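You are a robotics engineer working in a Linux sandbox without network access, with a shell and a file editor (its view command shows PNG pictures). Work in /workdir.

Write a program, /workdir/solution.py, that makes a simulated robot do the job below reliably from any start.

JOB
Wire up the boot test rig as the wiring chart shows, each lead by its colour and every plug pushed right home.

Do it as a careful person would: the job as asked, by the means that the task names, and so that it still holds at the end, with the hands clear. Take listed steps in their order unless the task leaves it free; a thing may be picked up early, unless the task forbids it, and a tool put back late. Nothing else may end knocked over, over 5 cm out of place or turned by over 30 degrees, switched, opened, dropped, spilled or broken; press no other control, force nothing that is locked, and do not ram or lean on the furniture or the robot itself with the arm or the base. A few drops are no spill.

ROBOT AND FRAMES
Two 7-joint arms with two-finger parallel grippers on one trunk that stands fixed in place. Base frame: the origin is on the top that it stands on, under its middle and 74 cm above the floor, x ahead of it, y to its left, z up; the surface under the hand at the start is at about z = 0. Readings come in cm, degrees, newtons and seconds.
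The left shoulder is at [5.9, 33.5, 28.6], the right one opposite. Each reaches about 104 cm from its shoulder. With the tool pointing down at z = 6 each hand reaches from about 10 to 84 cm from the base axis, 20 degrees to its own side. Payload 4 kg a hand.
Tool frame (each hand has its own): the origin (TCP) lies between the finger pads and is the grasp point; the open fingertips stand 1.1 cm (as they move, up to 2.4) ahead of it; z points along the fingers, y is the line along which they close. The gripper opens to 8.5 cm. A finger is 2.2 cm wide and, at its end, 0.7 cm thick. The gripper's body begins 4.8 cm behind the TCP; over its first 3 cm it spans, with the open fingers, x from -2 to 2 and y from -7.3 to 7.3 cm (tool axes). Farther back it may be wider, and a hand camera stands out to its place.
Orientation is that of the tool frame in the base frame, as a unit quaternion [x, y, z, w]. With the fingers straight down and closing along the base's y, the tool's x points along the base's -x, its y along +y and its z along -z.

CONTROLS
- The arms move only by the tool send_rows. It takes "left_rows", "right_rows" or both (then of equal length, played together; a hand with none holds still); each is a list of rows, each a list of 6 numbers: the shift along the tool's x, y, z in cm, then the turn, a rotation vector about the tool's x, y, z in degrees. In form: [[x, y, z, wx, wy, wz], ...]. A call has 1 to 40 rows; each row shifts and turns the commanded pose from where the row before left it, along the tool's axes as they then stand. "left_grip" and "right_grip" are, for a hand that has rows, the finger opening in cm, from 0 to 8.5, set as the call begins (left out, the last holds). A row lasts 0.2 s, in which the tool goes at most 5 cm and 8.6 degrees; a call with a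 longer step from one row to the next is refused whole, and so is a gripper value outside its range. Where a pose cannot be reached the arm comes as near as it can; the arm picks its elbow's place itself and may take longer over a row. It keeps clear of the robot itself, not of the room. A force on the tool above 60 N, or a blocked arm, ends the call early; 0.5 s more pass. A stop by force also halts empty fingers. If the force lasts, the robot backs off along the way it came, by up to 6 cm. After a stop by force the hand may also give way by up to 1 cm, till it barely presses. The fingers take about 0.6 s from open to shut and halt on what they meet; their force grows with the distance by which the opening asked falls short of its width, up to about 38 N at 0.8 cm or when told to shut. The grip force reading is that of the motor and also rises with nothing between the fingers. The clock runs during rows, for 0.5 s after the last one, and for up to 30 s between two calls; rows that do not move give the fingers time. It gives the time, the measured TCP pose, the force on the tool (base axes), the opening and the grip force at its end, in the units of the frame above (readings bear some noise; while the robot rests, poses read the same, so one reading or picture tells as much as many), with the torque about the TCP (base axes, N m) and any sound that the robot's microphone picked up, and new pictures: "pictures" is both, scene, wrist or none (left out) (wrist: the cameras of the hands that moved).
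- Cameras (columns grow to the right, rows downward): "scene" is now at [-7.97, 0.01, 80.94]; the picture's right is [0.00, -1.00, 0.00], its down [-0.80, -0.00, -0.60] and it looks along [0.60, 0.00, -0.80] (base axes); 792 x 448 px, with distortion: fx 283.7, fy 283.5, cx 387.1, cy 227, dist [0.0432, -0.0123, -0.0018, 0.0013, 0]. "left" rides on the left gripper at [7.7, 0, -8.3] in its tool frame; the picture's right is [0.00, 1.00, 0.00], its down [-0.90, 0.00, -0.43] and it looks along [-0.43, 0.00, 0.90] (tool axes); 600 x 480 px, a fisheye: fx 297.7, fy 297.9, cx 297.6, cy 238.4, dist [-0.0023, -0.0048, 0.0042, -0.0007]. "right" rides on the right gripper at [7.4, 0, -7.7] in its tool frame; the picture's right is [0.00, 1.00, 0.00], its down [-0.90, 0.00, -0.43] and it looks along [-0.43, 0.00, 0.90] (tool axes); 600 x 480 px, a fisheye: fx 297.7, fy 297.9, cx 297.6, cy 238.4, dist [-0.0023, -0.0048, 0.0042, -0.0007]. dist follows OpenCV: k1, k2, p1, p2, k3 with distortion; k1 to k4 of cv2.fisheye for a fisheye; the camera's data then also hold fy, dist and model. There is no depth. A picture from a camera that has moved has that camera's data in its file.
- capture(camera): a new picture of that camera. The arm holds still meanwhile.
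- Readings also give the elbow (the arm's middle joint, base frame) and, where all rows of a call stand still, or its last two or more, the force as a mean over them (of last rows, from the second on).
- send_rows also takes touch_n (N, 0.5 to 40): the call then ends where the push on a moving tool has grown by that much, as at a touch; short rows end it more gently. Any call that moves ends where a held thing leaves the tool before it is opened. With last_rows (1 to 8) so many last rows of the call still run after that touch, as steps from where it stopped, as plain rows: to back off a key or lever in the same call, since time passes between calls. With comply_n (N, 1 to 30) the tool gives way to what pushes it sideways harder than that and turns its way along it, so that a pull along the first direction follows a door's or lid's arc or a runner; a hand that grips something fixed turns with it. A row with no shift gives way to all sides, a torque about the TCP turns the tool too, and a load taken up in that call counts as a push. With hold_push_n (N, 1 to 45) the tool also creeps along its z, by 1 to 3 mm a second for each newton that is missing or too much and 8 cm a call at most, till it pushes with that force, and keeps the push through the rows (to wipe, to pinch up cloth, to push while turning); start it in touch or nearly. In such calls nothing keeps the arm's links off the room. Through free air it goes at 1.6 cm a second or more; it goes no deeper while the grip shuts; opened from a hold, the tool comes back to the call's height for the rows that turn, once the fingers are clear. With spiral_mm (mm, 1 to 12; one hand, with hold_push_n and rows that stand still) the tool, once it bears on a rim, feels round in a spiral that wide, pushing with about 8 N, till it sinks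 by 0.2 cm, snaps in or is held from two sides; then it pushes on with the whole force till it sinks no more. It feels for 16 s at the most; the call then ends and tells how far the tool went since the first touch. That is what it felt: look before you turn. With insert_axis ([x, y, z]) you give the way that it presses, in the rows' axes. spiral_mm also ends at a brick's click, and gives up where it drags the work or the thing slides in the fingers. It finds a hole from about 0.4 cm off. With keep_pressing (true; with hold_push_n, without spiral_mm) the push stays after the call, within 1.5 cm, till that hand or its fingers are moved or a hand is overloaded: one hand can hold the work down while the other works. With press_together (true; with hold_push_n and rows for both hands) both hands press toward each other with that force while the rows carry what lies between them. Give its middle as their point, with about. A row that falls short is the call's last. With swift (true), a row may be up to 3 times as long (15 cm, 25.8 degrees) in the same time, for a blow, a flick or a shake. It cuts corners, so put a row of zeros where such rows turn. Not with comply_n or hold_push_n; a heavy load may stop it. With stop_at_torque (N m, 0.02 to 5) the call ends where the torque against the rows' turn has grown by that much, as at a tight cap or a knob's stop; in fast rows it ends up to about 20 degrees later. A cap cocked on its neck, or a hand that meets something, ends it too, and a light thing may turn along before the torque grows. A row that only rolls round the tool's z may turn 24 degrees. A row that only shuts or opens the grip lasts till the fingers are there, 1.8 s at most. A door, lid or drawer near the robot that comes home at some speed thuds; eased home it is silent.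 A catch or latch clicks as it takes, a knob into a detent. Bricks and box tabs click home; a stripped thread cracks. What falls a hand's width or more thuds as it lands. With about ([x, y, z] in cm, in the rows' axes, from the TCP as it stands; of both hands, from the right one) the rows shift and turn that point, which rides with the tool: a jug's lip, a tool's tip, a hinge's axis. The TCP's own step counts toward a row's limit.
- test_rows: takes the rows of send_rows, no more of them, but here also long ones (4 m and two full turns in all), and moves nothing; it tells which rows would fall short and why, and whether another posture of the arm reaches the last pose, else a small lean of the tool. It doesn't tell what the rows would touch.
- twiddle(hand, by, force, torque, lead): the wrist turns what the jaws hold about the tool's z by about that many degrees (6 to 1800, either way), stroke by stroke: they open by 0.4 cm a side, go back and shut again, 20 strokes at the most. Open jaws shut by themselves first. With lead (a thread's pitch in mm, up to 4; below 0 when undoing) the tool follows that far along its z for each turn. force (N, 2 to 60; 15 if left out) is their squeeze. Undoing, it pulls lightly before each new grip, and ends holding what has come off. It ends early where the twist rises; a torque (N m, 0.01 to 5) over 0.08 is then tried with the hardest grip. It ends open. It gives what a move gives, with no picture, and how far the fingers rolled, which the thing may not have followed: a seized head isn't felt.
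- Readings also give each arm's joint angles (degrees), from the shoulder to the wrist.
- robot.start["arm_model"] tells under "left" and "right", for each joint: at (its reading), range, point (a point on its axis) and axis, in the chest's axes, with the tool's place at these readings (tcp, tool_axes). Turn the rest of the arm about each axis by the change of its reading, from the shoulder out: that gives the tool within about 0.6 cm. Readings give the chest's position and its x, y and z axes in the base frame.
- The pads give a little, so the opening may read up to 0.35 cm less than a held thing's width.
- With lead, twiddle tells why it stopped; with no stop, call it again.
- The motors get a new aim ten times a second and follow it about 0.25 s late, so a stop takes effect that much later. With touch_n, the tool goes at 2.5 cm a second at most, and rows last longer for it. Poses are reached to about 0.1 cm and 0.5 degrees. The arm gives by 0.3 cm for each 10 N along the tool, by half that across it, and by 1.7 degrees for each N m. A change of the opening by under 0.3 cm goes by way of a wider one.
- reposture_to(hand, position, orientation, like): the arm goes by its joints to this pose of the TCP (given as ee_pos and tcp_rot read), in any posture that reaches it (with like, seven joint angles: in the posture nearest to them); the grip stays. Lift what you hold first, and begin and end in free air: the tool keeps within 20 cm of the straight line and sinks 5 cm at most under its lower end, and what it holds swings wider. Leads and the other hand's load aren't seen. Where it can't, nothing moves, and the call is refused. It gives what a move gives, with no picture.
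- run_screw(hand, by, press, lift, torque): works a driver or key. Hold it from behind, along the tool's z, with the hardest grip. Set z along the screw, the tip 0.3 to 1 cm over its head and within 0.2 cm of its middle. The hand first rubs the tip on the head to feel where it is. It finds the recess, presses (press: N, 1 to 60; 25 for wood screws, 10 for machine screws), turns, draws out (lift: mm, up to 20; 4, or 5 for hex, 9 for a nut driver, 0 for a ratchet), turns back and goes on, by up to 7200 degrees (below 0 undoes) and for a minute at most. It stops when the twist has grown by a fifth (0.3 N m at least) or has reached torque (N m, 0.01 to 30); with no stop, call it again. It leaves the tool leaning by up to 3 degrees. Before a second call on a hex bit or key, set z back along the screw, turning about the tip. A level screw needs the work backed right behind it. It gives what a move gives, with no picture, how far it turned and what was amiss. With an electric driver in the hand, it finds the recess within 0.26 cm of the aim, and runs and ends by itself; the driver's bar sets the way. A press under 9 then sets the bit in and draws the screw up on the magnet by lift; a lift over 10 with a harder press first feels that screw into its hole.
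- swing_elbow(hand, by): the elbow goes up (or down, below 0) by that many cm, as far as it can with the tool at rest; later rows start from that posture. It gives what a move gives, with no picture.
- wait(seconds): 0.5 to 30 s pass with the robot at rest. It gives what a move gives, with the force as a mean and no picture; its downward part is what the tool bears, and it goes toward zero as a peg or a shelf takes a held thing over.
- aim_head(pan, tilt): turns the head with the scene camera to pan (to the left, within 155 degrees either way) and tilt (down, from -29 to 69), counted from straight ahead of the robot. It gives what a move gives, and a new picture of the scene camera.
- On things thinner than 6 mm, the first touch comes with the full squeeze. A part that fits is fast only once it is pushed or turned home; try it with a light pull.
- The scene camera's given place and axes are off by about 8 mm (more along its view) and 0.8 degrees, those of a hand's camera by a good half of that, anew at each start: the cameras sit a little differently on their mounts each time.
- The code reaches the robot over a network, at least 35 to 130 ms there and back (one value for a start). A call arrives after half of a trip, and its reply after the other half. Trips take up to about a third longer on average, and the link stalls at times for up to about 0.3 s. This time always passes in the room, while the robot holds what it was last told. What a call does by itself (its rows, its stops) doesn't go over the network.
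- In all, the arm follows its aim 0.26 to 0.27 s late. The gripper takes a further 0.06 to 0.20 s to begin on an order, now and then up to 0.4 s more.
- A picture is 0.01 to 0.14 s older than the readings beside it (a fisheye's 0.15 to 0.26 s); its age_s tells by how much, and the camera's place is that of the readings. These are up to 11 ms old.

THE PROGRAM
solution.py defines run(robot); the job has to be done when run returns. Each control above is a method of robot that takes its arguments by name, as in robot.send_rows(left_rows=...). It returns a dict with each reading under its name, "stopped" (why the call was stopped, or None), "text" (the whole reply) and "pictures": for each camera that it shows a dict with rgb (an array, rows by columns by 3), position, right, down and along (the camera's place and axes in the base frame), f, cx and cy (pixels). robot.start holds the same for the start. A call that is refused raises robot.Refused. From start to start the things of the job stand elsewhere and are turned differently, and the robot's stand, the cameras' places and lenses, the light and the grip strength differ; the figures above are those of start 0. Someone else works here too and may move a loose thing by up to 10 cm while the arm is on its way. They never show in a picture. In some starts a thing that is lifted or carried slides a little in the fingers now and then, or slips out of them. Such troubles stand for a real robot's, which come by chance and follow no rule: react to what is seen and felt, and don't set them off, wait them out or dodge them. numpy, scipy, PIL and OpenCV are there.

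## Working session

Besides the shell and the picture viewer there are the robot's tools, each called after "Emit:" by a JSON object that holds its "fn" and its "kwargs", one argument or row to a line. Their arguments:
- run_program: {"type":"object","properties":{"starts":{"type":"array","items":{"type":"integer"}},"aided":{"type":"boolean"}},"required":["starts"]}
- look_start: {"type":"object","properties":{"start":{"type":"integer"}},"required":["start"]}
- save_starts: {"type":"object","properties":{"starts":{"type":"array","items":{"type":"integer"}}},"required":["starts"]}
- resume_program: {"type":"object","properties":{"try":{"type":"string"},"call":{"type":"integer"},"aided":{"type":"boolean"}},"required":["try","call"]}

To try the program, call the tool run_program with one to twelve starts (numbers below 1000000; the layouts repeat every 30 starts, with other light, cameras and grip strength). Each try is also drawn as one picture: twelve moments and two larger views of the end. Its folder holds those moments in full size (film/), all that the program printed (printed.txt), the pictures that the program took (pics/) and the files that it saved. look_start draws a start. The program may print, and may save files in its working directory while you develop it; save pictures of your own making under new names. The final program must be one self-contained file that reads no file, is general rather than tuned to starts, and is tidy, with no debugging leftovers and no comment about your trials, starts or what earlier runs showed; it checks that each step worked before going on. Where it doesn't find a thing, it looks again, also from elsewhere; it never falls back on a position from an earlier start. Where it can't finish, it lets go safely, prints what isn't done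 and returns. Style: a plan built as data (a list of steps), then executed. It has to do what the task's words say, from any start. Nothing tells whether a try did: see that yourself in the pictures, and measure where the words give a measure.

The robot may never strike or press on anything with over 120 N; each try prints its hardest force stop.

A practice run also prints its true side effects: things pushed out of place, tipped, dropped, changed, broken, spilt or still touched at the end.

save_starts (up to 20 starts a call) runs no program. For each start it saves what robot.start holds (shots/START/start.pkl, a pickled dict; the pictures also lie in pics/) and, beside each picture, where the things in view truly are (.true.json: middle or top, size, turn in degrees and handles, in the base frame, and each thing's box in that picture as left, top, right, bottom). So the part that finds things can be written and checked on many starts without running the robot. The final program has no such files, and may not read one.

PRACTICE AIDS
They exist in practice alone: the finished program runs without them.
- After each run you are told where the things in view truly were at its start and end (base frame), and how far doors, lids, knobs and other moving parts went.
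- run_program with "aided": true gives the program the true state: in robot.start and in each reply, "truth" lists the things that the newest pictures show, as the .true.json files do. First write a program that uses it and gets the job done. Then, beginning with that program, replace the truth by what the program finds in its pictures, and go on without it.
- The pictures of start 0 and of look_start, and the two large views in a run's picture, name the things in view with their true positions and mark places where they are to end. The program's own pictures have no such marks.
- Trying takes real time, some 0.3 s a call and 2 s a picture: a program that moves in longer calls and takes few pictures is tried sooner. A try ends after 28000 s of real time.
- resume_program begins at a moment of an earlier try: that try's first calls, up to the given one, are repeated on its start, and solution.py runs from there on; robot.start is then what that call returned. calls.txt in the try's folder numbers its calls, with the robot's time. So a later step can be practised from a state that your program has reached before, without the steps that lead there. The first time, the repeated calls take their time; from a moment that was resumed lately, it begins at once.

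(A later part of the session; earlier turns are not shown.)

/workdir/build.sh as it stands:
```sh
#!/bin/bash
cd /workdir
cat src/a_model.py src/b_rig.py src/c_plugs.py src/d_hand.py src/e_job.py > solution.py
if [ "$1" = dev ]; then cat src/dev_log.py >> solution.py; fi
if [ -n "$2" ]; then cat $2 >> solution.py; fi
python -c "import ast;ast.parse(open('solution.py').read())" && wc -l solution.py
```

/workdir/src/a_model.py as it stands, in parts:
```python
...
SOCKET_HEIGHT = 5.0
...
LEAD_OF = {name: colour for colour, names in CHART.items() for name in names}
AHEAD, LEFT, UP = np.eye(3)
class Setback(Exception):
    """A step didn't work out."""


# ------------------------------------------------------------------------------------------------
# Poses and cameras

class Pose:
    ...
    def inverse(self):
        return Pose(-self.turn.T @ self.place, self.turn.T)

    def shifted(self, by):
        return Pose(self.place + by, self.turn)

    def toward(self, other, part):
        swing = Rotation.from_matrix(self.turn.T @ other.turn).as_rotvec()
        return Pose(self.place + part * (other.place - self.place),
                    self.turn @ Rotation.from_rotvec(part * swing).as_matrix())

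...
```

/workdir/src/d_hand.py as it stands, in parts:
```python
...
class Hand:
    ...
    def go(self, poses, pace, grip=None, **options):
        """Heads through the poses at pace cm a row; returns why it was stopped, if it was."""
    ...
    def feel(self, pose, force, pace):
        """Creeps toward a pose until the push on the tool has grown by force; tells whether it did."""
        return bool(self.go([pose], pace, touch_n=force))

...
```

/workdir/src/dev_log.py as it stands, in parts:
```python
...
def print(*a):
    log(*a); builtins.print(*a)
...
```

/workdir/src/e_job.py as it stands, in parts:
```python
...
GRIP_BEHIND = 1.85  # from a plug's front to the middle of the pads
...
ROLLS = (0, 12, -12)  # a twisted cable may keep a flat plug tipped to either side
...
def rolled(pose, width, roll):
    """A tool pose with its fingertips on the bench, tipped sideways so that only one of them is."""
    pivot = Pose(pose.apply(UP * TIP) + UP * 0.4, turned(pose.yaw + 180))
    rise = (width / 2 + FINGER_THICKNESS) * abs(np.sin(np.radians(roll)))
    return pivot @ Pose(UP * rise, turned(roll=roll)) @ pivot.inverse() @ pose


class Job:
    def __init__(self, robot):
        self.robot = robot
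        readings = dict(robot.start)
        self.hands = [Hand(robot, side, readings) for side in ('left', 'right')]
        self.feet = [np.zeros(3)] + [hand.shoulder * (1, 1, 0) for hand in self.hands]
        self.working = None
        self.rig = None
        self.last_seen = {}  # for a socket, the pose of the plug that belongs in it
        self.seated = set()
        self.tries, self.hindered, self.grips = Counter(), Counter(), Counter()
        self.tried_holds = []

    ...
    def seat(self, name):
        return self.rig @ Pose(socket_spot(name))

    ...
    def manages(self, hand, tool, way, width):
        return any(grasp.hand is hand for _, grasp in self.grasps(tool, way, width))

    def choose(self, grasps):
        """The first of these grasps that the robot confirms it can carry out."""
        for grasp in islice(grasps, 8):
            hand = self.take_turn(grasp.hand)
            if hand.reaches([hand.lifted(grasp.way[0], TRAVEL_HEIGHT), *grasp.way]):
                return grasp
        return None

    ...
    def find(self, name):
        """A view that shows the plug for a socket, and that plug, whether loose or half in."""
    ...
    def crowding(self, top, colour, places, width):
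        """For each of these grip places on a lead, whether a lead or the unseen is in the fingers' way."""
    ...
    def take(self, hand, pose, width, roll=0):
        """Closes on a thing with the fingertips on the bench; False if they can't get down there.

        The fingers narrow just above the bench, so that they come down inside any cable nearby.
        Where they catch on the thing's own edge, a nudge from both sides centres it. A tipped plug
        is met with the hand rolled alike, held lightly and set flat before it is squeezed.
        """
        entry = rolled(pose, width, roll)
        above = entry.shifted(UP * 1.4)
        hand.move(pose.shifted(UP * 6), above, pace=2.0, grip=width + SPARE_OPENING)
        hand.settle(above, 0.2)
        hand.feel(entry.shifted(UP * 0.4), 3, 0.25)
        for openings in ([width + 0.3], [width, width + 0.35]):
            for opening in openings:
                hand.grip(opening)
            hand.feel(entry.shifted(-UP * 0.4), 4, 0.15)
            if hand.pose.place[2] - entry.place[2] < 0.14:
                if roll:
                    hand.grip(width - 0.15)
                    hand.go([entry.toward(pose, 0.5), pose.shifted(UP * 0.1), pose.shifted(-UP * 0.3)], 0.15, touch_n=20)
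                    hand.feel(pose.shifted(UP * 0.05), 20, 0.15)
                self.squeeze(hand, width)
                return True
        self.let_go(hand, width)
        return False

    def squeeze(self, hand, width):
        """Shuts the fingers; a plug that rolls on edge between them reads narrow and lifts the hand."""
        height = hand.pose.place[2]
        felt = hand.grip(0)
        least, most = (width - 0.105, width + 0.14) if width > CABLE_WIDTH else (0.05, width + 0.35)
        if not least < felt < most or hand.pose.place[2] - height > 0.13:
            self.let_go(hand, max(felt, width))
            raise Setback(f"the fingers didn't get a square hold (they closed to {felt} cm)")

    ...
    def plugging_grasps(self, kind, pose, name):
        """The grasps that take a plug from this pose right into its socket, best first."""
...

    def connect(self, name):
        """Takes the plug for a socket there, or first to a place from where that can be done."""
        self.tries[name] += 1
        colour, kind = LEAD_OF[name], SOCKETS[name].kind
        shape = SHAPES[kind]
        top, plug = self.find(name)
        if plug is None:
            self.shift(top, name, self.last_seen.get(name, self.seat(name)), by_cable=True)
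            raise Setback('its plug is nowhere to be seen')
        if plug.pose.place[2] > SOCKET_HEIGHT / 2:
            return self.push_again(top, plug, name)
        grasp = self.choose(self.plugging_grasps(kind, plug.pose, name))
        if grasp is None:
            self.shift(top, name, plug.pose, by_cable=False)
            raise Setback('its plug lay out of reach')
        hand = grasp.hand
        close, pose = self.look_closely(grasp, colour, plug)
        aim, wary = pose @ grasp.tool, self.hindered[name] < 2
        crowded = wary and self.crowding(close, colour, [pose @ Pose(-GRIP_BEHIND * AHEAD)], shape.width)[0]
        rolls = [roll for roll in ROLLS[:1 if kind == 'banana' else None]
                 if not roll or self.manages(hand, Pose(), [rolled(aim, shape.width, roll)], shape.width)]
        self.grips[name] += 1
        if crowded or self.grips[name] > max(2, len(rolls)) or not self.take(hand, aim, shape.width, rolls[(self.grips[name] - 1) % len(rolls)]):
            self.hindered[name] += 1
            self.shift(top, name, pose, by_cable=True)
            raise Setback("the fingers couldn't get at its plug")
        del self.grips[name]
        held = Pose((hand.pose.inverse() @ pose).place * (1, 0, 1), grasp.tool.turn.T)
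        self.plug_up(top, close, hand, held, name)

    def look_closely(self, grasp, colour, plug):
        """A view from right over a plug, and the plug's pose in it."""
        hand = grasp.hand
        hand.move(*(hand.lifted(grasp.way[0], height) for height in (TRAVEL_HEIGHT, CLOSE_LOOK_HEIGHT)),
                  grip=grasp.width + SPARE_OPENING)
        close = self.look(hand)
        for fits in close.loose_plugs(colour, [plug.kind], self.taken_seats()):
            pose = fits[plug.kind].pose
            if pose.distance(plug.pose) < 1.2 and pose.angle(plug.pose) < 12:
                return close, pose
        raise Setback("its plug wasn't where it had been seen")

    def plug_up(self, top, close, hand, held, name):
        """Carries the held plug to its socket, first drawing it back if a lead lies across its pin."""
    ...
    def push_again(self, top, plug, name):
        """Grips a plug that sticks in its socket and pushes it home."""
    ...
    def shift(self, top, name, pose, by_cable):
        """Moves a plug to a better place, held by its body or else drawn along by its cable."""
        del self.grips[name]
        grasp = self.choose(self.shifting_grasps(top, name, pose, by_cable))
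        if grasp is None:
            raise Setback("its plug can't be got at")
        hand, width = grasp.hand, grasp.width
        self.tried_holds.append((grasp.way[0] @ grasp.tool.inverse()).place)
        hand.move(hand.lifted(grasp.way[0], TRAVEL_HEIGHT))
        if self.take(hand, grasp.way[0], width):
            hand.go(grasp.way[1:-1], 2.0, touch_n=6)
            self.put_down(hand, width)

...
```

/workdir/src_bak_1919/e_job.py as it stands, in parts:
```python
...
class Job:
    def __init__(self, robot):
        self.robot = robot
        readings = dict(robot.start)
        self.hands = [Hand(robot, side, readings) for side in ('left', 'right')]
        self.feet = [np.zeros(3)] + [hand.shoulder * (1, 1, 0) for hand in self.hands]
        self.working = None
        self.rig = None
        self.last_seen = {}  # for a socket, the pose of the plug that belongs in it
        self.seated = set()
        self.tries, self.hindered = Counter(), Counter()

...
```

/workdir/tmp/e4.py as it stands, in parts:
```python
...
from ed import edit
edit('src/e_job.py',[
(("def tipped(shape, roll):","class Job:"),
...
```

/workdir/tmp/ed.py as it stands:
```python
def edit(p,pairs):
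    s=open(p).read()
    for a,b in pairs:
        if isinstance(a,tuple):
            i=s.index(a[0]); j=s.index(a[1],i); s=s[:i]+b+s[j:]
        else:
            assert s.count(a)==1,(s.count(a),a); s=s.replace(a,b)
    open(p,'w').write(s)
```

Emit:
{"fn": "resume_program", "kwargs": {
  "try": "019_start67",
  "call": 314,
  "aided": true
}}

```text
start 67: the program ran to its end; ended at 576 s after 35 calls; force stops 0; side effects: none; picture: runs/024_start67/film.png
truly, at the start (base frame, cm): black lead middle [23.4, 20.9, 0.2]; black banana plug middle [34.3, 23.0, 0.6], turned -103.0 degrees; black banana plug middle [32.2, 14.2, 0.6], turned -103.0 degrees; red lead middle [23.4, -7.2, 0.2]; red banana plug middle [32.1, -0.4, 0.6], turned -76.0 degrees; red banana plug middle [34.4, -9.1, 0.6], turned -76.0 degrees; blue lead middle [14.1, -8.3, 0.3]; blue slim usb plug middle [24.1, -4.4, 0.5], turned -92.0 degrees; blue wide usb plug middle [23.6, -13.4, 0.5], turned -94.0 degrees; white lead middle [21.7, -36.2, 0.2]; white slim usb plug middle [27.5, -27.2, 0.4], turned -57.0 degrees; white wide usb plug middle [32.4, -34.7, 0.5], turned -57.0 degrees
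truly, at the end (base frame, cm): black lead middle [30.2, 10.4, 3.4]; black banana plug middle [39.0, 16.9, 5.0], turned -91.0 degrees; black banana plug middle [39.0, 0.0, 5.0], turned -91.0 degrees; red lead middle [29.8, 3.8, 2.5]; red banana plug middle [39.0, 12.1, 5.0], turned -90.0 degrees; red banana plug middle [39.0, -4.5, 5.0], turned -90.0 degrees; blue lead middle [25.5, -17.6, 1.8]; blue slim usb plug middle [28.8, -7.9, 0.5], turned -87.0 degrees; blue wide usb plug middle [38.6, -21.6, 5.0], turned -90.0 degrees; white lead middle [21.7, -36.2, 0.2]; white slim usb plug middle [27.5, -27.2, 0.4], turned -57.0 degrees; white wide usb plug middle [32.4, -34.7, 0.5], turned -57.0 degrees
.5, -7.9, 0.5] -89.0 90 [-0.1, 1.1]
      5 2.3 [27.72 -7.36  4.08] -11.2 [-0.3, -0.5, 0.1] 2.29 0.0 
      4 None [27.75 -7.49  3.07] -11.7 [-0.7, -0.4, 0.1] 2.29 0.0 
      1 1.6 [27.75 -7.48  3.06] -11.8 [0.2, -0.2, -0.6] 1.59 0.0 
      5 None [27.72 -7.58  2.77] -11.7 [-0.4, 0.2, 0.9] 1.59 0.0 stopped in row 4 (le
      1 1.1500000000000001 [27.72 -7.55  2.79] -11.7 [0.3, 0.8, 0.5] 1.32 5.0 
      7 None [27.84 -8.    2.58] -0.1 [0.3, -1.6, 6.4] 1.32 5.1 
      1 None [27.84 -7.98  2.58] -0.2 [0.2, -3.0, 6.2] 1.29 5.5 
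      1 0 [27.81 -7.96  2.55] 0.1 [-0.2, -3.2, 5.4] 1.29 41.0 
-12 True
taken [27.81 -7.95  2.55] [-0.7, -2.7, 5.0] 1.29 [28.6, -7.9, 0.4] -89.0 90 [0.0, 0.8]
      1 2.3 [27.79 -7.92  2.54] 0.1 [-0.2, 1.1, 0.7] 2.26 0.1 
      5 None [27.13 -7.81 10.14] 0.1 [-0.3, 0.7, 0.3] 2.26 0.2 
start [27.11 -7.75 10.18] [0.1, -0.1, 0.0] 2.26 [28.6, -7.8, 0.5] -87.0 90 [-0.1, 1.1]
      4 2.3 [27.9  -8.22  3.98] 12.3 [0.4, -0.1, 0.3] 2.26 0.1 
      4 None [28.08 -8.3   3.23] 12.4 [0.2, -1.0, 0.6] 2.26 0.1 
      1 1.6 [27.98 -8.32  3.27] 12.4 [-0.6, -0.1, 0.2] 1.55 0.1 
      7 None [27.92 -8.24  2.76] 12.4 [-0.3, 0.8, 0.0] 1.55 0.1 stopped in row 7 (le
      1 1.1500000000000001 [27.92 -8.27  2.76] 12.4 [0.5, 0.1, -0.3] 1.25 1.8 
      7 None [27.94 -7.84  2.56] 0.1 [-0.3, 0.7, 7.5] 1.19 0.3 
      1 None [27.97 -7.85  2.55] 0.1 [0.9, 1.6, 8.1] 1.19 1.0 
      1 0 [27.96 -7.79  2.55] 0.2 [1.6, 3.4, 9.2] 1.13 39.3 
      1 2.3 [27.93 -7.8   2.55] 0.2 [0.2, 0.2, -0.2] 2.27 0.0 
      5 None [27.16 -7.85 10.15] 0.1 [0.1, -0.1, 0.3] 2.27 0.1 
the fingers didn't get a square hold (they closed to 1.13 cm)
start [27.16 -7.84 10.12] [0.0, 1.3, 0.9] 2.27 [28.7, -7.9, 0.5] -88.0 90 [-0.1, 1.1]
      4 2.3 [28.11 -7.56  4.24] -11.0 [-0.2, -0.3, 0.0] 2.27 0.2 
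      5 None [27.84 -7.44  3.  ] -11.6 [0.3, 0.6, 0.7] 2.27 0.0 
      1 1.6 [27.87 -7.44  3.05] -11.6 [0.8, -0.8, -0.8] 1.61 0.1 
      5 None [27.95 -7.59  2.76] -11.6 [-0.9, 0.2, 1.1] 1.61 0.2 stopped in row 4 (le
      1 1.1500000000000001 [27.93 -7.5   2.78] -11.6 [-0.7, 0.3, 0.4] 1.31 8.2 
      7 None [28.05 -8.03  2.65] -0.2 [0.5, -0.4, 8.3] 1.3 8.6 
      2 None [28.06 -8.05  2.6 ] 0.4 [0.3, 0.3, 7.7] 1.32 8.7 
      1 0 [28.05 -8.02  2.59] 0.5 [-0.5, -0.6, 9.2] 1.26 40.4 
-12 True
taken [28.04 -8.02  2.59] [0.5, 0.3, 10.2] 1.26 [28.8, -8.0, 0.4] -88.0 90 [0.0, 0.8]
      1 2.3 [28.03 -8.02  2.58] 0.5 [0.6, -0.1, 0.6] 2.27 0.1 
      5 None [27.33 -7.83 10.21] 0.6 [-0.2, -0.6, 0.2] 2.27 0.1
```

```bash
cd /workdir && grep -h "ELBOW" -B3 runs/023_start67/log.txt runs/023_start86/log.txt | cut -c1-170 | head -70
```

```text
     plug meter IN slim [ 28.98 -26.17   0.4 ] 32 score 0.89 true slim err [0.37 0.09 0.  ] -0.5 tilt 90
   > plug_in white wide 
     in socket white None
      .  645.3 r n10 [ 32.31 -31.07  11.49] yaw 31 w 2.58 F [ 0.7 -0.8  0.2] q [-63  53 -88 131  52  56 155] ELBOW [19.98, -63.62, 54.16]
      .  646.0 r n1 [ 32.33 -31.11  11.52] yaw 31 w 2.58 F [0.4 0.4 0. ] q [-63  53 -88 131  52  56 155] ELBOW [19.73, -63.35, 54.29] SNAP 47
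   > take 1.6 
      .  647.7 r n5 [ 32.31 -31.2    4.02] yaw 31 w 2.58 F [-0.4 -0.1  0.6] q [-56  59 -73 136  69  46 146] ELBOW [25.02, -63.45, 50.86]
      .  649.1 r n4 [ 32.23 -31.1    3.14] yaw 30 w 2.58 F [-0.8  0.7 -0.3] q [-55  60 -71 137  72  44 143] ELBOW [25.58, -62.74, 50.52]
      .  650.1 r n1 [ 32.24 -31.13   3.16] yaw 30 w 1.91 F [0.3 0.3 0.6] q [-56  60 -71 136  72  44 144] ELBOW [25.23, -63.32, 50.26]
      .  651.9 r n6 [ 32.39 -31.27   2.74] yaw 30 w 1.91 F [0.4 0.8 0.5] q [-55  60 -70 136  73  44 143] ELBOW [25.95, -63.34, 50.29] STOP stopped in row 6 (right hand): 
      .  653.0 r n1 [ 32.36 -31.2    2.9 ] yaw 31 w 1.52 F [-0.4 -1.2  5.7] q [-55  60 -70 136  72  45 144] ELBOW [25.95, -63.34, 50.29]
      .  654.8 r n1 [ 32.34 -31.18   2.86] yaw 31 w 2.62 F [-0.2  0.2 -0.4] q [-55  60 -70 136  72  45 144] ELBOW [25.77, -63.08, 50.49]
      .  656.4 r n5 [ 31.74 -31.33  10.77] yaw 31 w 2.62 F [-0.3  0.3 -0.5] q [-64  53 -86 133  53  54 155] ELBOW [19.82, -63.18, 54.56]
Plug white into charger 5V: the fingers didn't get a square hold (they closed to 1.52 cm)
   > steady 
      .  657.2 r n1 [ 31.74 -31.31  10.74] yaw 31 w 2.62 F [0.2 0.2 0.9] q [-64  53 -86 133  53  54 155] ELBOW [19.64, -63.12, 54.7]
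      .  658.0 r n1 [ 31.71 -31.28  11.47] yaw 31 w 2.62 F [ 0.1  0.  -0.6] q [-64  52 -88 132  52  55 156] ELBOW [19.41, -62.8, 54.71]
--
      .  833.7 r n1 [ 27.41 -14.45   2.63] yaw 29 w 1.61 F [ 0.1 -0.5  1.5] q [  0  52 -59 128  61  48 107]
     took True aim [ 27.37 -14.48   2.49]
      .  847.0 r n17 [ 29.35 -44.35   4.24] yaw 0 w 1.61 F [ 0.3  0.  -0.3] q [-63  47 -58 132  60  48 140] HEARD pop, pop
      .  848.8 r n1 [ 29.4  -44.51   3.24] yaw 0 w 1.61 F [-0.3  0.2 -0.4] q [-62  48 -57 132  62  47 138] ELBOW [19.86, -60.48, 56.89]
      .  850.2 r n5 [ 29.44 -44.46   2.88] yaw 0 w 1.61 F [-0.5  0.   2.2] q [-61  48 -56 132  62  46 138] ELBOW [19.84, -60.95, 56.86] STOP stopped in row 4 (right hand)
      .  851.2 r n1 [ 29.53 -44.54   2.85] yaw 0 w 2.61 F [ 0.5 -0.1  0.8] q [-61  49 -56 132  62  47 138] ELBOW [20.39, -60.72, 57.01]
--
      . 1696.5 r n5 [ 26.74 -40.51   3.  ] yaw -93 w 1.43 F [-0.3 -0.5  0.6] q [-72  43 -36 136  13  23 114]
      . 1697.4 r n1 [ 26.72 -40.52   3.1 ] yaw -93 w 0.63 F [ 0.6 -0.5 -0.7] q [-72  43 -36 136  13  23 114]
      . 1699.0 r n6 [ 26.74 -40.45   2.66] yaw -93 w 0.63 F [-0.3 -0.2  0.5] q [-71  44 -36 136  14  22 114] STOP stopped in row 5 (right hand): the force on the tool cha
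      . 1700.2 r n1 [ 26.83 -40.46   2.66] yaw -93 w 0.25 F [0.1 0.1 0.2] q [-71  44 -36 136  14  22 114] ELBOW [14.57, -60.47, 59.01]
     took True aim [ 26.69 -40.51   2.61]
      . 1703.8 r n5 [ 25.1  -47.12   3.34] yaw -72 w 0.25 F [0.  0.7 0.7] q [-76  46 -39 124  23  42 129] ELBOW [12.64, -62.18, 58.06]
      . 1704.6 r n1 [ 25.   -46.99   3.33] yaw -72 w 0.25 F [-1.  -0.3  0.6] q [-76  46 -39 125  23  42 129] ELBOW [12.56, -62.01, 58.1]
      . 1706.2 r n5 [ 25.01 -46.96   2.65] yaw -72 w 0.25 F [0.2 0.7 0. ] q [-75  47 -38 125  24  40 129] ELBOW [13.33, -62.37, 57.72] STOP stopped in row 5 (right hand):
      . 1707.7 r n1 [ 25.11 -46.96   2.68] yaw -72 w 1.4 F [0.3 0.  0.6] q [-75  47 -38 125  24  40 129] ELBOW [13.33, -62.37, 57.72]
--
      . 1716.5 r n6 [ 28.25 -41.59  11.44] yaw -9 w 2.58 F [-0.6  0.7  0.5] q [-88  41 -78 134  41  46 153]
      . 1717.3 r n1 [ 28.26 -41.61  11.47] yaw -9 w 2.58 F [ 0.  -0.3 -0.2] q [-88  41 -78 134  41  46 153] SNAP 92
   > take 1.6 
      . 1719.0 r n5 [ 28.09 -41.53   3.97] yaw -9 w 2.58 F [0.6 0.5 0. ] q [-75  46 -58 139  59  32 140] ELBOW [13.23, -61.74, 58.18]
      . 1720.4 r n4 [ 28.12 -41.54   3.16] yaw -10 w 2.58 F [-0.1 -0.1 -0.3] q [-73  47 -56 139  61  30 138] ELBOW [13.89, -62.29, 57.8]
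      . 1721.3 r n1 [ 28.11 -41.64   3.18] yaw -10 w 1.85 F [ 0.1 -0.1 -0.2] q [-74  46 -55 140  62  29 138] ELBOW [13.81, -61.94, 57.95]
      . 1723.0 r n7 [ 28.01 -41.65   2.68] yaw -10 w 1.85 F [0.6 0.2 0.6] q [-73  47 -54 139  63  29 137] ELBOW [14.33, -62.45, 57.57] STOP stopped in row 5 (right hand):
      . 1724.2 r n1 [ 28.01 -41.65   2.71] yaw -10 w 1.6 F [-1.3  0.2  1.1] q [-73  47 -54 139  63  29 137] ELBOW [14.07, -62.56, 57.54]
```

```bash
cd /workdir && cat > tmp/e5.py <<'EOF'
import sys; sys.path.insert(0,'tmp')
from ed import edit
edit('src/a_model.py',[('''    """A step didn't work out."""
''','''    """A step didn't work out."""


class PoorHold(Setback):
    """The fingers closed, but not squarely on what they were meant to hold."""
''')])
edit('src/e_job.py',[
("""                    hand.go([entry.toward(pose, 0.5), pose.shifted(UP * 0.1), pose.shifted(-UP * 0.3)], 0.15, touch_n=20)
                    hand.feel(pose.shifted(UP * 0.05), 20, 0.15)
""","""                    hand.go([entry.toward(pose, 0.5), pose, pose.shifted(-UP * 0.3)], 0.15, touch_n=20)
"""),
("""raise Setback(f"the fingers didn't get a square hold (they closed to {felt} cm)")""",
 """raise PoorHold(f"the fingers didn't get a square hold (they closed to {felt} cm)")"""),
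("self.tries, self.hindered, self.grips = Counter(), Counter(), Counter()","self.tries, self.hindered = Counter(), Counter()"),
("        del self.grips[name]\n        grasp = self.choose(self.shifting","        grasp = self.choose(self.shifting"),
(("    def connect(self, name):","    def look_closely("),
'''    def connect(self, name):
        """Takes the plug for a socket there, or first to a place from where that can be done."""
        self.tries[name] += 1
        top, plug = self.find(name)
        if plug is None:
            self.shift(top, name, self.last_seen.get(name, self.seat(name)), by_cable=True)
            raise Setback('its plug is nowhere to be seen')
        if plug.pose.place[2] > SOCKET_HEIGHT / 2:
            return self.push_again(top, plug, name)
        grasp = self.choose(self.plugging_grasps(plug.kind, plug.pose, name))
        if grasp is None:
            self.shift(top, name, plug.pose, by_cable=False)
            raise Setback('its plug lay out of reach')
        picked = self.pick_up(grasp, plug, name)
        if picked is None:
            self.hindered[name] += 1
            self.shift(top, name, plug.pose, by_cable=True)
            raise Setback("the fingers couldn't get at its plug")
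        self.plug_up(*picked, grasp.hand, name)

    def pick_up(self, grasp, plug, name):
        """Grips a plug; returns a close view from before and the plug's pose in the tool frame, or None."""
        hand, colour, width = grasp.hand, LEAD_OF[name], grasp.width
        for roll in (0, 0) if plug.kind == 'banana' else ROLLS:
            if roll and not self.manages(hand, Pose(), [rolled(grasp.way[0], width, roll)], width):
                continue
            close, pose = self.look_closely(grasp, colour, plug)
            if self.hindered[name] < 2 and self.crowding(close, colour, [pose @ Pose(-GRIP_BEHIND * AHEAD)], width)[0]:
                return None
            try:
                if not self.take(hand, pose @ grasp.tool, width, roll):
                    return None
                return close, Pose((hand.pose.inverse() @ pose).place * (1, 0, 1), grasp.tool.turn.T)
            except PoorHold as setback:
                print(f'Grip the plug for {name}: {setback}')
        return None

'''),
])
EOF
python tmp/e5.py && grep -n "top" src/e_job.py | grep -n "lay_aside\|plug_up"
```

```text
20:298:    def plug_up(self, top, close, hand, held, name):
21:310:            self.lay_aside(top, hand, held, name)
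22:328:    def lay_aside(self, top, hand, held, name):
25:358:            self.lay_aside(top, hand, held, name)
```

```bash
cd /workdir && cat > tmp/e6.py <<'EOF'
import sys; sys.path.insert(0,'tmp')
from ed import edit
edit('src/e_job.py',[
("self.plug_up(*picked, grasp.hand, name)","self.plug_up(grasp.hand, name, top, *picked)"),
("def plug_up(self, top, close, hand, held, name):","def plug_up(self, hand, name, top, close, held):"),
])
EOF
python tmp/e6.py && ./build.sh dev && python -m pyflakes solution.py 2>/dev/null | head
```

```text
1243 solution.py
```

Emit:
{"fn": "run_program", "kwargs": {
  "starts": [100,101,102,103,104,105,106,107,108,109,110,111],
  "aided": false
}}

```text
start 100: the program ran to its end; ended at 784 s after 403 calls; force stops 0; side effects: none; picture: runs/025_start100/film.png
truly, at the start (base frame, cm): black lead middle [21.1, 36.8, 0.2]; black banana plug middle [31.7, 40.2, 0.6], turned -96.0 degrees; black banana plug middle [30.7, 31.3, 0.6], turned -96.0 degrees; red lead middle [15.0, 12.6, 0.3]; red banana plug middle [23.1, 20.6, 0.6], turned -69.0 degrees; red banana plug middle [26.0, 12.2, 0.6], turned -68.0 degrees; blue lead middle [17.0, 4.4, 0.3]; blue slim usb plug middle [27.8, 5.2, 0.4], turned -108.0 degrees; blue wide usb plug middle [24.6, -3.2, 0.5], turned -112.0 degrees; white lead middle [16.0, -16.5, 0.2]; white slim usb plug middle [26.6, -18.3, 0.4], turned -125.0 degrees; white wide usb plug middle [21.5, -25.8, 0.5], turned -125.0 degrees
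truly, at the end (base frame, cm): black lead middle [24.9, 23.1, 2.5]; black banana plug middle [34.0, 31.9, 5.0], turned -90.0 degrees; black banana plug middle [34.0, 15.0, 5.0], turned -90.0 degrees; red lead middle [25.3, 16.8, 2.8]; red banana plug middle [34.0, 27.1, 5.0], turned -89.0 degrees; red banana plug middle [34.0, 10.5, 5.0], turned -90.0 degrees; blue lead middle [24.4, -1.6, 2.5]; blue slim usb plug middle [33.5, 4.5, 4.8], turned -90.0 degrees; blue wide usb plug middle [33.6, -6.6, 5.0], turned -91.0 degrees; white lead middle [24.3, -17.5, 2.9]; white slim usb plug middle [33.5, -11.4, 5.0], turned -90.0 degrees; white wide usb plug middle [33.6, -23.5, 5.1], turned -90.0 degrees
Plug red into supply +: its plug lay out of reach
Plug black into tester -: its plug lay out of reach
Plug black into supply -: its plug lay out of reach
Plug black into supply -: the fingers couldn't get at its plug
Plug blue into tester USB: its plug lay out of reach
Plug blue into tester USB: the fingers couldn't get at its plug
Grip the plug for tester USB: the fingers didn't get a square hold (they closed to 1.25 cm)
Grip the plug for tester USB: the fingers didn't get a square hold (they closed to 0.01 cm)
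Plug blue into tester USB: its plug slipped out of the fingers
Plug white into charger 5V: its plug lay out of reach
All eight plugs are home.

start 101: the program ran to its end; ended at 452 s after 241 calls; force stops 0; side effects: none; picture: runs/025_start101/film.png
truly, at the start (base frame, cm): black lead middle [26.2, 13.5, 0.2]; black banana plug middle [32.4, 22.2, 0.6], turned -55.0 degrees; black banana plug middle [37.6, 14.9, 0.6], turned -55.0 degrees; red lead middle [24.3, 0.1, 0.2]; red banana plug middle [30.8, 9.2, 0.6], turned -59.0 degrees; red banana plug middle [35.4, 1.4, 0.6], turned -59.0 degrees; blue lead middle [24.1, -17.5, 0.2]; blue slim usb plug middle [34.4, -14.4, 0.4], turned -98.0 degrees; blue wide usb plug middle [33.2, -23.3, 0.5], turned -98.0 degrees; white lead middle [23.1, -39.7, 0.2]; white slim usb plug middle [28.5, -30.4, 0.4], turned -55.0 degrees; white wide usb plug middle [33.7, -37.7, 0.5], turned -55.0 degrees
truly, at the end (base frame, cm): black lead middle [34.8, 8.9, 2.7]; black banana plug middle [44.0, 16.9, 5.0], turned -90.0 degrees; black banana plug middle [44.0, 0.0, 5.0], turned -90.0 degrees; red lead middle [34.8, 3.5, 2.6]; red banana plug middle [44.0, 12.1, 5.0], turned -90.0 degrees; red banana plug middle [44.0, -4.5, 5.0], turned -90.0 degrees; blue lead middle [34.2, -16.1, 3.1]; blue slim usb plug middle [43.5, -10.5, 5.0], turned -90.0 degrees; blue wide usb plug middle [43.6, -21.6, 5.1], turned -90.0 degrees; white lead middle [34.3, -32.5, 3.0]; white slim usb plug middle [43.5, -26.4, 5.0], turned -90.0 degrees; white wide usb plug middle [43.6, -38.5, 5.1], turned -90.0 degrees
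Plug red into supply +: the fingers couldn't get at its plug
Plug white into meter IN: its plug lay out of reach
All eight plugs are home.

start 102: the program ran to its end; ended at 375 s after 212 calls; force stops 0; side effects: none; picture: runs/025_start102/film.png
truly, at the start (base frame, cm): black lead middle [26.7, 25.5, 0.2]; black banana plug middle [37.0, 29.8, 0.6], turned -91.0 degrees; black banana plug middle [36.8, 20.8, 0.6], turned -91.0 degrees; red lead middle [27.4, 8.9, 0.2]; red banana plug middle [35.7, 16.3, 0.6], turned -72.0 degrees; red banana plug middle [38.5, 7.7, 0.6], turned -72.0 degrees; blue lead middle [29.4, -11.7, 0.2]; blue slim usb plug middle [39.8, -9.4, 0.4], turned -103.0 degrees; blue wide usb plug middle [38.0, -18.3, 0.5], turned -103.0 degrees; white lead middle [21.8, -34.5, 0.2]; white slim usb plug middle [30.4, -28.1, 0.4], turned -78.0 degrees; white wide usb plug middle [32.4, -36.9, 0.5], turned -78.0 degrees
truly, at the end (base frame, cm): black lead middle [34.7, 13.4, 2.8]; black banana plug middle [44.0, 21.9, 5.0], turned -90.0 degrees; black banana plug middle [44.0, 5.0, 5.0], turned -90.0 degrees; red lead middle [34.7, 8.7, 2.7]; red banana plug middle [44.0, 17.1, 5.0], turned -90.0 degrees; red banana plug middle [44.0, 0.5, 5.0], turned -90.0 degrees; blue lead middle [34.2, -11.1, 3.0]; blue slim usb plug middle [43.5, -5.5, 5.0], turned -90.0 degrees; blue wide usb plug middle [43.6, -16.6, 5.1], turned -90.0 degrees; white lead middle [34.3, -27.5, 3.0]; white slim usb plug middle [43.5, -21.4, 5.0], turned -90.0 degrees; white wide usb plug middle [43.6, -33.5, 5.1], turned -90.0 degrees
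All eight plugs are home.

start 103: the program ran to its end; ended at 379 s after 206 calls; force stops 0; side effects: none; picture: runs/025_start103/film.png
truly, at the start (base frame, cm): black lead middle [21.1, 31.0, 0.2]; black banana plug middle [32.1, 32.5, 0.6], turned -106.0 degrees; black banana plug middle [29.6, 23.8, 0.6], turned -106.0 degrees; red lead middle [29.3, 13.9, 0.2]; red banana plug middle [37.8, 21.2, 0.6], turned -73.0 degrees; red banana plug middle [40.4, 12.6, 0.6], turned -73.0 degrees; blue lead middle [23.2, -6.7, 0.2]; blue slim usb plug middle [32.6, -1.6, 0.4], turned -86.0 degrees; blue wide usb plug middle [33.4, -10.5, 0.5], turned -86.0 degrees; white lead middle [15.9, -18.3, 0.2]; white slim usb plug middle [25.3, -13.3, 0.4], turned -87.0 degrees; white wide usb plug middle [25.9, -22.3, 0.5], turned -87.0 degrees
truly, at the end (base frame, cm): black lead middle [34.7, 18.4, 2.8]; black banana plug middle [44.0, 26.9, 5.0], turned -90.0 degrees; black banana plug middle [44.0, 10.0, 5.0], turned -90.0 degrees; red lead middle [34.7, 13.7, 2.7]; red banana plug middle [44.0, 22.1, 5.0], turned -90.0 degrees; red banana plug middle [44.0, 5.5, 5.0], turned -90.0 degrees; blue lead middle [34.2, -6.1, 3.1]; blue slim usb plug middle [43.5, -0.5, 5.0], turned -90.0 degrees; blue wide usb plug middle [43.6, -11.6, 5.1], turned -90.0 degrees; white lead middle [34.3, -22.4, 3.1]; white slim usb plug middle [43.5, -16.4, 5.1], turned -90.0 degrees; white wide usb plug middle [43.6, -28.5, 5.1], turned -90.0 degrees
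All eight plugs are home.

start 104: the program ran to its end; ended at 467 s after 258 calls; force stops 0; side effects: none; picture: runs/025_start104/film.png
truly, at the start (base frame, cm): black lead middle [27.6, 24.5, 0.2]; black banana plug middle [36.3, 31.4, 0.6], turned -75.0 degrees; black banana plug middle [38.6, 22.7, 0.6], turned -75.0 degrees; red lead middle [28.1, 10.1, 0.2]; red banana plug middle [36.6, 13.4, 0.6], turned -75.0 degrees; red banana plug middle [38.9, 4.8, 0.6], turned -75.0 degrees; blue lead middle [21.4, 4.2, 0.2]; blue slim usb plug middle [32.1, 4.1, 0.4], turned -115.0 degrees; blue wide usb plug middle [28.4, -4.1, 0.5], turned -115.0 degrees; white lead middle [25.4, -8.9, 0.2]; white slim usb plug middle [36.4, -8.3, 0.4], turned -117.0 degrees; white wide usb plug middle [32.4, -16.4, 0.5], turned -117.0 degrees
truly, at the end (base frame, cm): black lead middle [34.8, 19.0, 2.7]; black banana plug middle [44.0, 26.9, 5.0], turned -90.0 degrees; black banana plug middle [44.0, 10.0, 5.0], turned -90.0 degrees; red lead middle [35.3, 15.9, 2.7]; red banana plug middle [44.0, 22.1, 5.0], turned -90.0 degrees; red banana plug middle [44.0, 5.5, 5.0], turned -90.0 degrees; blue lead middle [34.3, -6.4, 2.9]; blue slim usb plug middle [43.5, -0.5, 5.1], turned -91.0 degrees; blue wide usb plug middle [43.6, -11.6, 5.0], turned -90.0 degrees; white lead middle [34.3, -23.3, 3.2]; white slim usb plug middle [43.5, -16.4, 5.1], turned -89.0 degrees; white wide usb plug middle [43.6, -28.5, 5.1], turned -90.0 degrees
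Plug blue into tester USB: the fingers couldn't get at its plug
Plug red into supply +: the fingers couldn't get at its plug
Plug red into tester +: its plug lay out of reach
All eight plugs are home.

start 105: the program ran to its end; ended at 472 s after 258 calls; force stops 0; side effects: none; picture: runs/025_start105/film.png
truly, at the start (base frame, cm): black lead middle [29.3, 22.3, 0.2]; black banana plug middle [39.0, 27.7, 0.6], turned -85.0 degrees; black banana plug middle [39.8, 18.7, 0.6], turned -85.0 degrees; red lead middle [21.1, -2.7, 0.2]; red banana plug middle [32.2, -4.2, 0.6], turned -122.0 degrees; red banana plug middle [27.4, -11.9, 0.6], turned -122.0 degrees; blue lead middle [24.8, -20.5, 0.2]; blue slim usb plug middle [35.3, -18.3, 0.4], turned -103.0 degrees; blue wide usb plug middle [33.4, -27.1, 0.5], turned -103.0 degrees; white lead middle [19.4, -35.8, 0.2]; white slim usb plug middle [29.9, -37.5, 0.4], turned -125.0 degrees; white wide usb plug middle [24.9, -45.0, 0.5], turned -125.0 degrees
truly, at the end (base frame, cm): black lead middle [29.8, 3.1, 2.7]; black banana plug middle [39.0, 11.9, 5.0], turned -90.0 degrees; black banana plug middle [39.0, -5.0, 5.0], turned -90.0 degrees; red lead middle [29.7, -1.1, 2.6]; red banana plug middle [39.0, 7.1, 5.0], turned -90.0 degrees; red banana plug middle [39.0, -9.5, 5.0], turned -90.0 degrees; blue lead middle [29.2, -21.1, 3.0]; blue slim usb plug middle [38.5, -15.5, 5.0], turned -90.0 degrees; blue wide usb plug middle [38.6, -26.6, 5.1], turned -90.0 degrees; white lead middle [29.3, -37.3, 2.9]; white slim usb plug middle [38.5, -31.4, 5.0], turned -89.0 degrees; white wide usb plug middle [38.6, -43.5, 5.1], turned -90.0 degrees
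Plug black into supply -: its plug lay out of reach
Plug white into meter IN: its plug lay out of reach
Plug white into charger 5V: its plug lay out of reach
All eight plugs are home.

start 106: the program ran to its end; ended at 412 s after 236 calls; force stops 0; side effects: none; picture: runs/025_start106/film.png
truly, at the start (base frame, cm): black lead middle [23.3, 23.9, 0.2]; black banana plug middle [33.6, 28.2, 0.6], turned -91.0 degrees; black banana plug middle [33.4, 19.2, 0.6], turned -91.0 degrees; red lead middle [28.6, -0.9, 0.2]; red banana plug middle [38.0, 5.1, 0.6], turned -81.0 degrees; red banana plug middle [39.4, -3.8, 0.6], turned -81.0 degrees; blue lead middle [24.9, -12.0, 0.3]; blue slim usb plug middle [32.0, -4.0, 0.5], turned -66.0 degrees; blue wide usb plug middle [35.7, -12.3, 0.5], turned -67.0 degrees; white lead middle [21.3, -30.7, 0.2]; white slim usb plug middle [30.6, -25.4, 0.4], turned -85.0 degrees; white wide usb plug middle [31.5, -34.4, 0.5], turned -85.0 degrees
truly, at the end (base frame, cm): black lead middle [34.7, 8.3, 2.8]; black banana plug middle [44.0, 16.9, 5.0], turned -90.0 degrees; black banana plug middle [44.0, 0.0, 5.0], turned -90.0 degrees; red lead middle [34.7, 3.9, 2.6]; red banana plug middle [44.0, 12.1, 5.0], turned -90.0 degrees; red banana plug middle [44.0, -4.5, 5.0], turned -90.0 degrees; blue lead middle [34.3, -16.0, 2.9]; blue slim usb plug middle [43.5, -10.5, 5.1], turned -90.0 degrees; blue wide usb plug middle [43.6, -21.6, 5.0], turned -91.0 degrees; white lead middle [34.3, -32.5, 3.1]; white slim usb plug middle [43.5, -26.4, 5.1], turned -90.0 degrees; white wide usb plug middle [43.6, -38.5, 5.1], turned -90.0 degrees
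Plug blue into tester USB: the fingers couldn't get at its plug
All eight plugs are home.

start 107: the program ran to its end; ended at 364 s after 206 calls; force stops 0; side effects: none; picture: runs/025_start107/film.png
truly, at the start (base frame, cm): black lead middle [14.5, 15.2, 0.2]; black banana plug middle [20.1, 24.9, 0.6], turned -54.0 degrees; black banana plug middle [25.4, 17.6, 0.6], turned -54.0 degrees; red lead middle [18.4, -4.8, 0.3]; red banana plug middle [24.3, 4.6, 0.6], turned -56.0 degrees; red banana plug middle [29.4, -2.8, 0.6], turned -56.0 degrees; blue lead middle [12.5, -8.8, 0.2]; blue slim usb plug middle [22.0, -3.8, 0.4], turned -87.0 degrees; blue wide usb plug middle [22.6, -12.8, 0.5], turned -87.0 degrees; white lead middle [20.1, -19.2, 0.2]; white slim usb plug middle [30.0, -15.0, 0.4], turned -92.0 degrees; white wide usb plug middle [29.7, -24.0, 0.5], turned -92.0 degrees
truly, at the end (base frame, cm): black lead middle [24.8, 13.3, 2.7]; black banana plug middle [34.0, 21.9, 5.0], turned -90.0 degrees; black banana plug middle [34.0, 5.0, 5.0], turned -90.0 degrees; red lead middle [24.7, 8.9, 2.9]; red banana plug middle [34.0, 17.1, 5.0], turned -90.0 degrees; red banana plug middle [34.0, 0.5, 5.0], turned -90.0 degrees; blue lead middle [24.2, -11.1, 3.2]; blue slim usb plug middle [33.5, -5.5, 5.1], turned -90.0 degrees; blue wide usb plug middle [33.6, -16.6, 5.1], turned -90.0 degrees; white lead middle [24.3, -27.5, 3.1]; white slim usb plug middle [33.5, -21.4, 5.1], turned -90.0 degrees; white wide usb plug middle [33.6, -33.5, 5.1], turned -90.0 degrees
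All eight plugs are home.

start 108: the program ran to its end; ended at 419 s after 242 calls; force stops 0; side effects: none; picture: runs/025_start108/film.png
truly, at the start (base frame, cm): black lead middle [28.5, 20.2, 0.2]; black banana plug middle [38.3, 25.6, 0.6], turned -85.0 degrees; black banana plug middle [39.0, 16.6, 0.6], turned -85.0 degrees; red lead middle [21.8, 3.2, 0.2]; red banana plug middle [31.4, 8.9, 0.6], turned -83.0 degrees; red banana plug middle [32.5, 0.0, 0.6], turned -83.0 degrees; blue lead middle [27.4, -16.7, 0.3]; blue slim usb plug middle [37.2, -12.5, 0.4], turned -92.0 degrees; blue wide usb plug middle [37.1, -21.5, 0.5], turned -94.0 degrees; white lead middle [29.3, -18.2, 0.2]; white slim usb plug middle [40.2, -17.8, 0.4], turned -112.0 degrees; white wide usb plug middle [36.5, -26.1, 0.5], turned -106.0 degrees
truly, at the end (base frame, cm): black lead middle [34.8, 13.4, 2.6]; black banana plug middle [44.0, 21.9, 5.0], turned -90.0 degrees; black banana plug middle [44.0, 5.0, 5.0], turned -90.0 degrees; red lead middle [34.7, 8.9, 2.7]; red banana plug middle [44.0, 17.1, 5.0], turned -90.0 degrees; red banana plug middle [44.0, 0.5, 5.0], turned -90.0 degrees; blue lead middle [34.3, -11.1, 2.8]; blue slim usb plug middle [43.5, -5.5, 5.0], turned -90.0 degrees; blue wide usb plug middle [43.6, -16.6, 5.1], turned -90.0 degrees; white lead middle [34.3, -27.5, 2.9]; white slim usb plug middle [43.5, -21.4, 5.1], turned -90.0 degrees; white wide usb plug middle [43.6, -33.5, 5.0], turned -90.0 degrees
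Plug red into supply +: the fingers couldn't get at its plug
Plug white into meter IN: its plug lay out of reach
All eight plugs are home.

start 109: the program ran to its end; ended at 429 s after 239 calls; force stops 0; side effects: none; picture: runs/025_start109/film.png
truly, at the start (base frame, cm): black lead middle [26.7, 31.4, 0.2]; black banana plug middle [37.7, 29.6, 0.6], turned -123.0 degrees; black banana plug middle [32.7, 22.0, 0.6], turned -123.0 degrees; red lead middle [25.4, 8.7, 0.2]; red banana plug middle [34.5, 15.1, 0.6], turned -78.0 degrees; red banana plug middle [36.3, 6.3, 0.6], turned -78.0 degrees; blue lead middle [17.8, -4.7, 0.2]; blue slim usb plug middle [28.5, -5.3, 0.4], turned -118.0 degrees; blue wide usb plug middle [24.4, -13.3, 0.5], turned -118.0 degrees; white lead middle [24.9, -28.2, 0.2]; white slim usb plug middle [35.3, -25.9, 0.4], turned -102.0 degrees; white wide usb plug middle [33.5, -34.7, 0.5], turned -102.0 degrees
truly, at the end (base frame, cm): black lead middle [29.8, 8.1, 2.7]; black banana plug middle [39.0, 16.9, 5.0], turned -90.0 degrees; black banana plug middle [39.0, 0.0, 5.0], turned -90.0 degrees; red lead middle [29.7, 3.8, 2.6]; red banana plug middle [39.0, 12.1, 5.0], turned -90.0 degrees; red banana plug middle [39.0, -4.5, 5.0], turned -90.0 degrees; blue lead middle [29.2, -16.1, 3.1]; blue slim usb plug middle [38.5, -10.5, 5.1], turned -90.0 degrees; blue wide usb plug middle [38.6, -21.6, 5.1], turned -90.0 degrees; white lead middle [29.2, -32.5, 3.2]; white slim usb plug middle [38.5, -26.4, 5.1], turned -90.0 degrees; white wide usb plug middle [38.6, -38.5, 5.1], turned -90.0 degrees
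Plug black into supply -: its plug lay out of reach
All eight plugs are home.

start 110: the program ran to its end; ended at 366 s after 207 calls; force stops 0; side effects: none; picture: runs/025_start110/film.png
truly, at the start (base frame, cm): black lead middle [25.6, 27.3, 0.2]; black banana plug middle [35.6, 32.3, 0.6], turned -87.0 degrees; black banana plug middle [36.0, 23.3, 0.6], turned -87.0 degrees; red lead middle [28.2, 15.3, 0.2]; red banana plug middle [39.2, 16.7, 0.6], turned -107.0 degrees; red banana plug middle [36.7, 8.1, 0.6], turned -107.0 degrees; blue lead middle [26.3, -6.7, 0.2]; blue slim usb plug middle [36.7, -9.0, 0.4], turned -127.0 degrees; blue wide usb plug middle [31.4, -16.2, 0.5], turned -127.0 degrees; white lead middle [21.9, -24.9, 0.2]; white slim usb plug middle [32.1, -21.6, 0.4], turned -97.0 degrees; white wide usb plug middle [31.1, -30.6, 0.5], turned -97.0 degrees
truly, at the end (base frame, cm): black lead middle [34.8, 13.4, 2.7]; black banana plug middle [44.0, 21.9, 5.0], turned -90.0 degrees; black banana plug middle [44.0, 5.0, 5.0], turned -90.0 degrees; red lead middle [34.7, 8.7, 2.6]; red banana plug middle [44.0, 17.1, 5.0], turned -90.0 degrees; red banana plug middle [44.0, 0.5, 5.0], turned -90.0 degrees; blue lead middle [34.3, -11.1, 2.9]; blue slim usb plug middle [43.5, -5.5, 5.0], turned -90.0 degrees; blue wide usb plug middle [43.6, -16.6, 5.1], turned -90.0 degrees; white lead middle [34.3, -27.5, 3.0]; white slim usb plug middle [43.5, -21.4, 5.1], turned -90.0 degrees; white wide usb plug middle [43.6, -33.5, 5.0], turned -90.0 degrees
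All eight plugs are home.

start 111: the program ran to its end; ended at 413 s after 227 calls; force stops 0; side effects: none; picture: runs/025_start111/film.png
truly, at the start (base frame, cm): black lead middle [17.7, 20.8, 0.2]; black banana plug middle [27.6, 25.8, 0.6], turned -87.0 degrees; black banana plug middle [28.2, 17.6, 0.6], turned -83.0 degrees; red lead middle [26.8, 11.6, 0.2]; red banana plug middle [36.8, 16.6, 0.6], turned -87.0 degrees; red banana plug middle [37.2, 7.6, 0.6], turned -87.0 degrees; blue lead middle [25.1, -14.0, 0.2]; blue slim usb plug middle [32.3, -6.9, 0.4], turned -64.0 degrees; blue wide usb plug middle [36.3, -14.9, 0.5], turned -64.0 degrees; white lead middle [18.1, -22.7, 0.2]; white slim usb plug middle [28.2, -19.3, 0.4], turned -96.0 degrees; white wide usb plug middle [27.4, -28.3, 0.5], turned -96.0 degrees
truly, at the end (base frame, cm): black lead middle [34.7, 13.4, 2.8]; black banana plug middle [44.0, 21.9, 5.0], turned -90.0 degrees; black banana plug middle [44.0, 5.0, 5.0], turned -90.0 degrees; red lead middle [34.7, 8.8, 2.6]; red banana plug middle [44.0, 17.1, 5.0], turned -90.0 degrees; red banana plug middle [44.0, 0.5, 5.0], turned -90.0 degrees; blue lead middle [34.3, -10.1, 3.1]; blue slim usb plug middle [43.5, -5.5, 5.1], turned -89.0 degrees; blue wide usb plug middle [43.6, -16.6, 5.1], turned -90.0 degrees; white lead middle [34.2, -27.5, 3.1]; white slim usb plug middle [43.5, -21.4, 5.1], turned -90.0 degrees; white wide usb plug middle [43.6, -33.5, 5.1], turned -90.0 degrees
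Plug white into charger 5V: its plug lay out of reach
All eight plugs are home.
```

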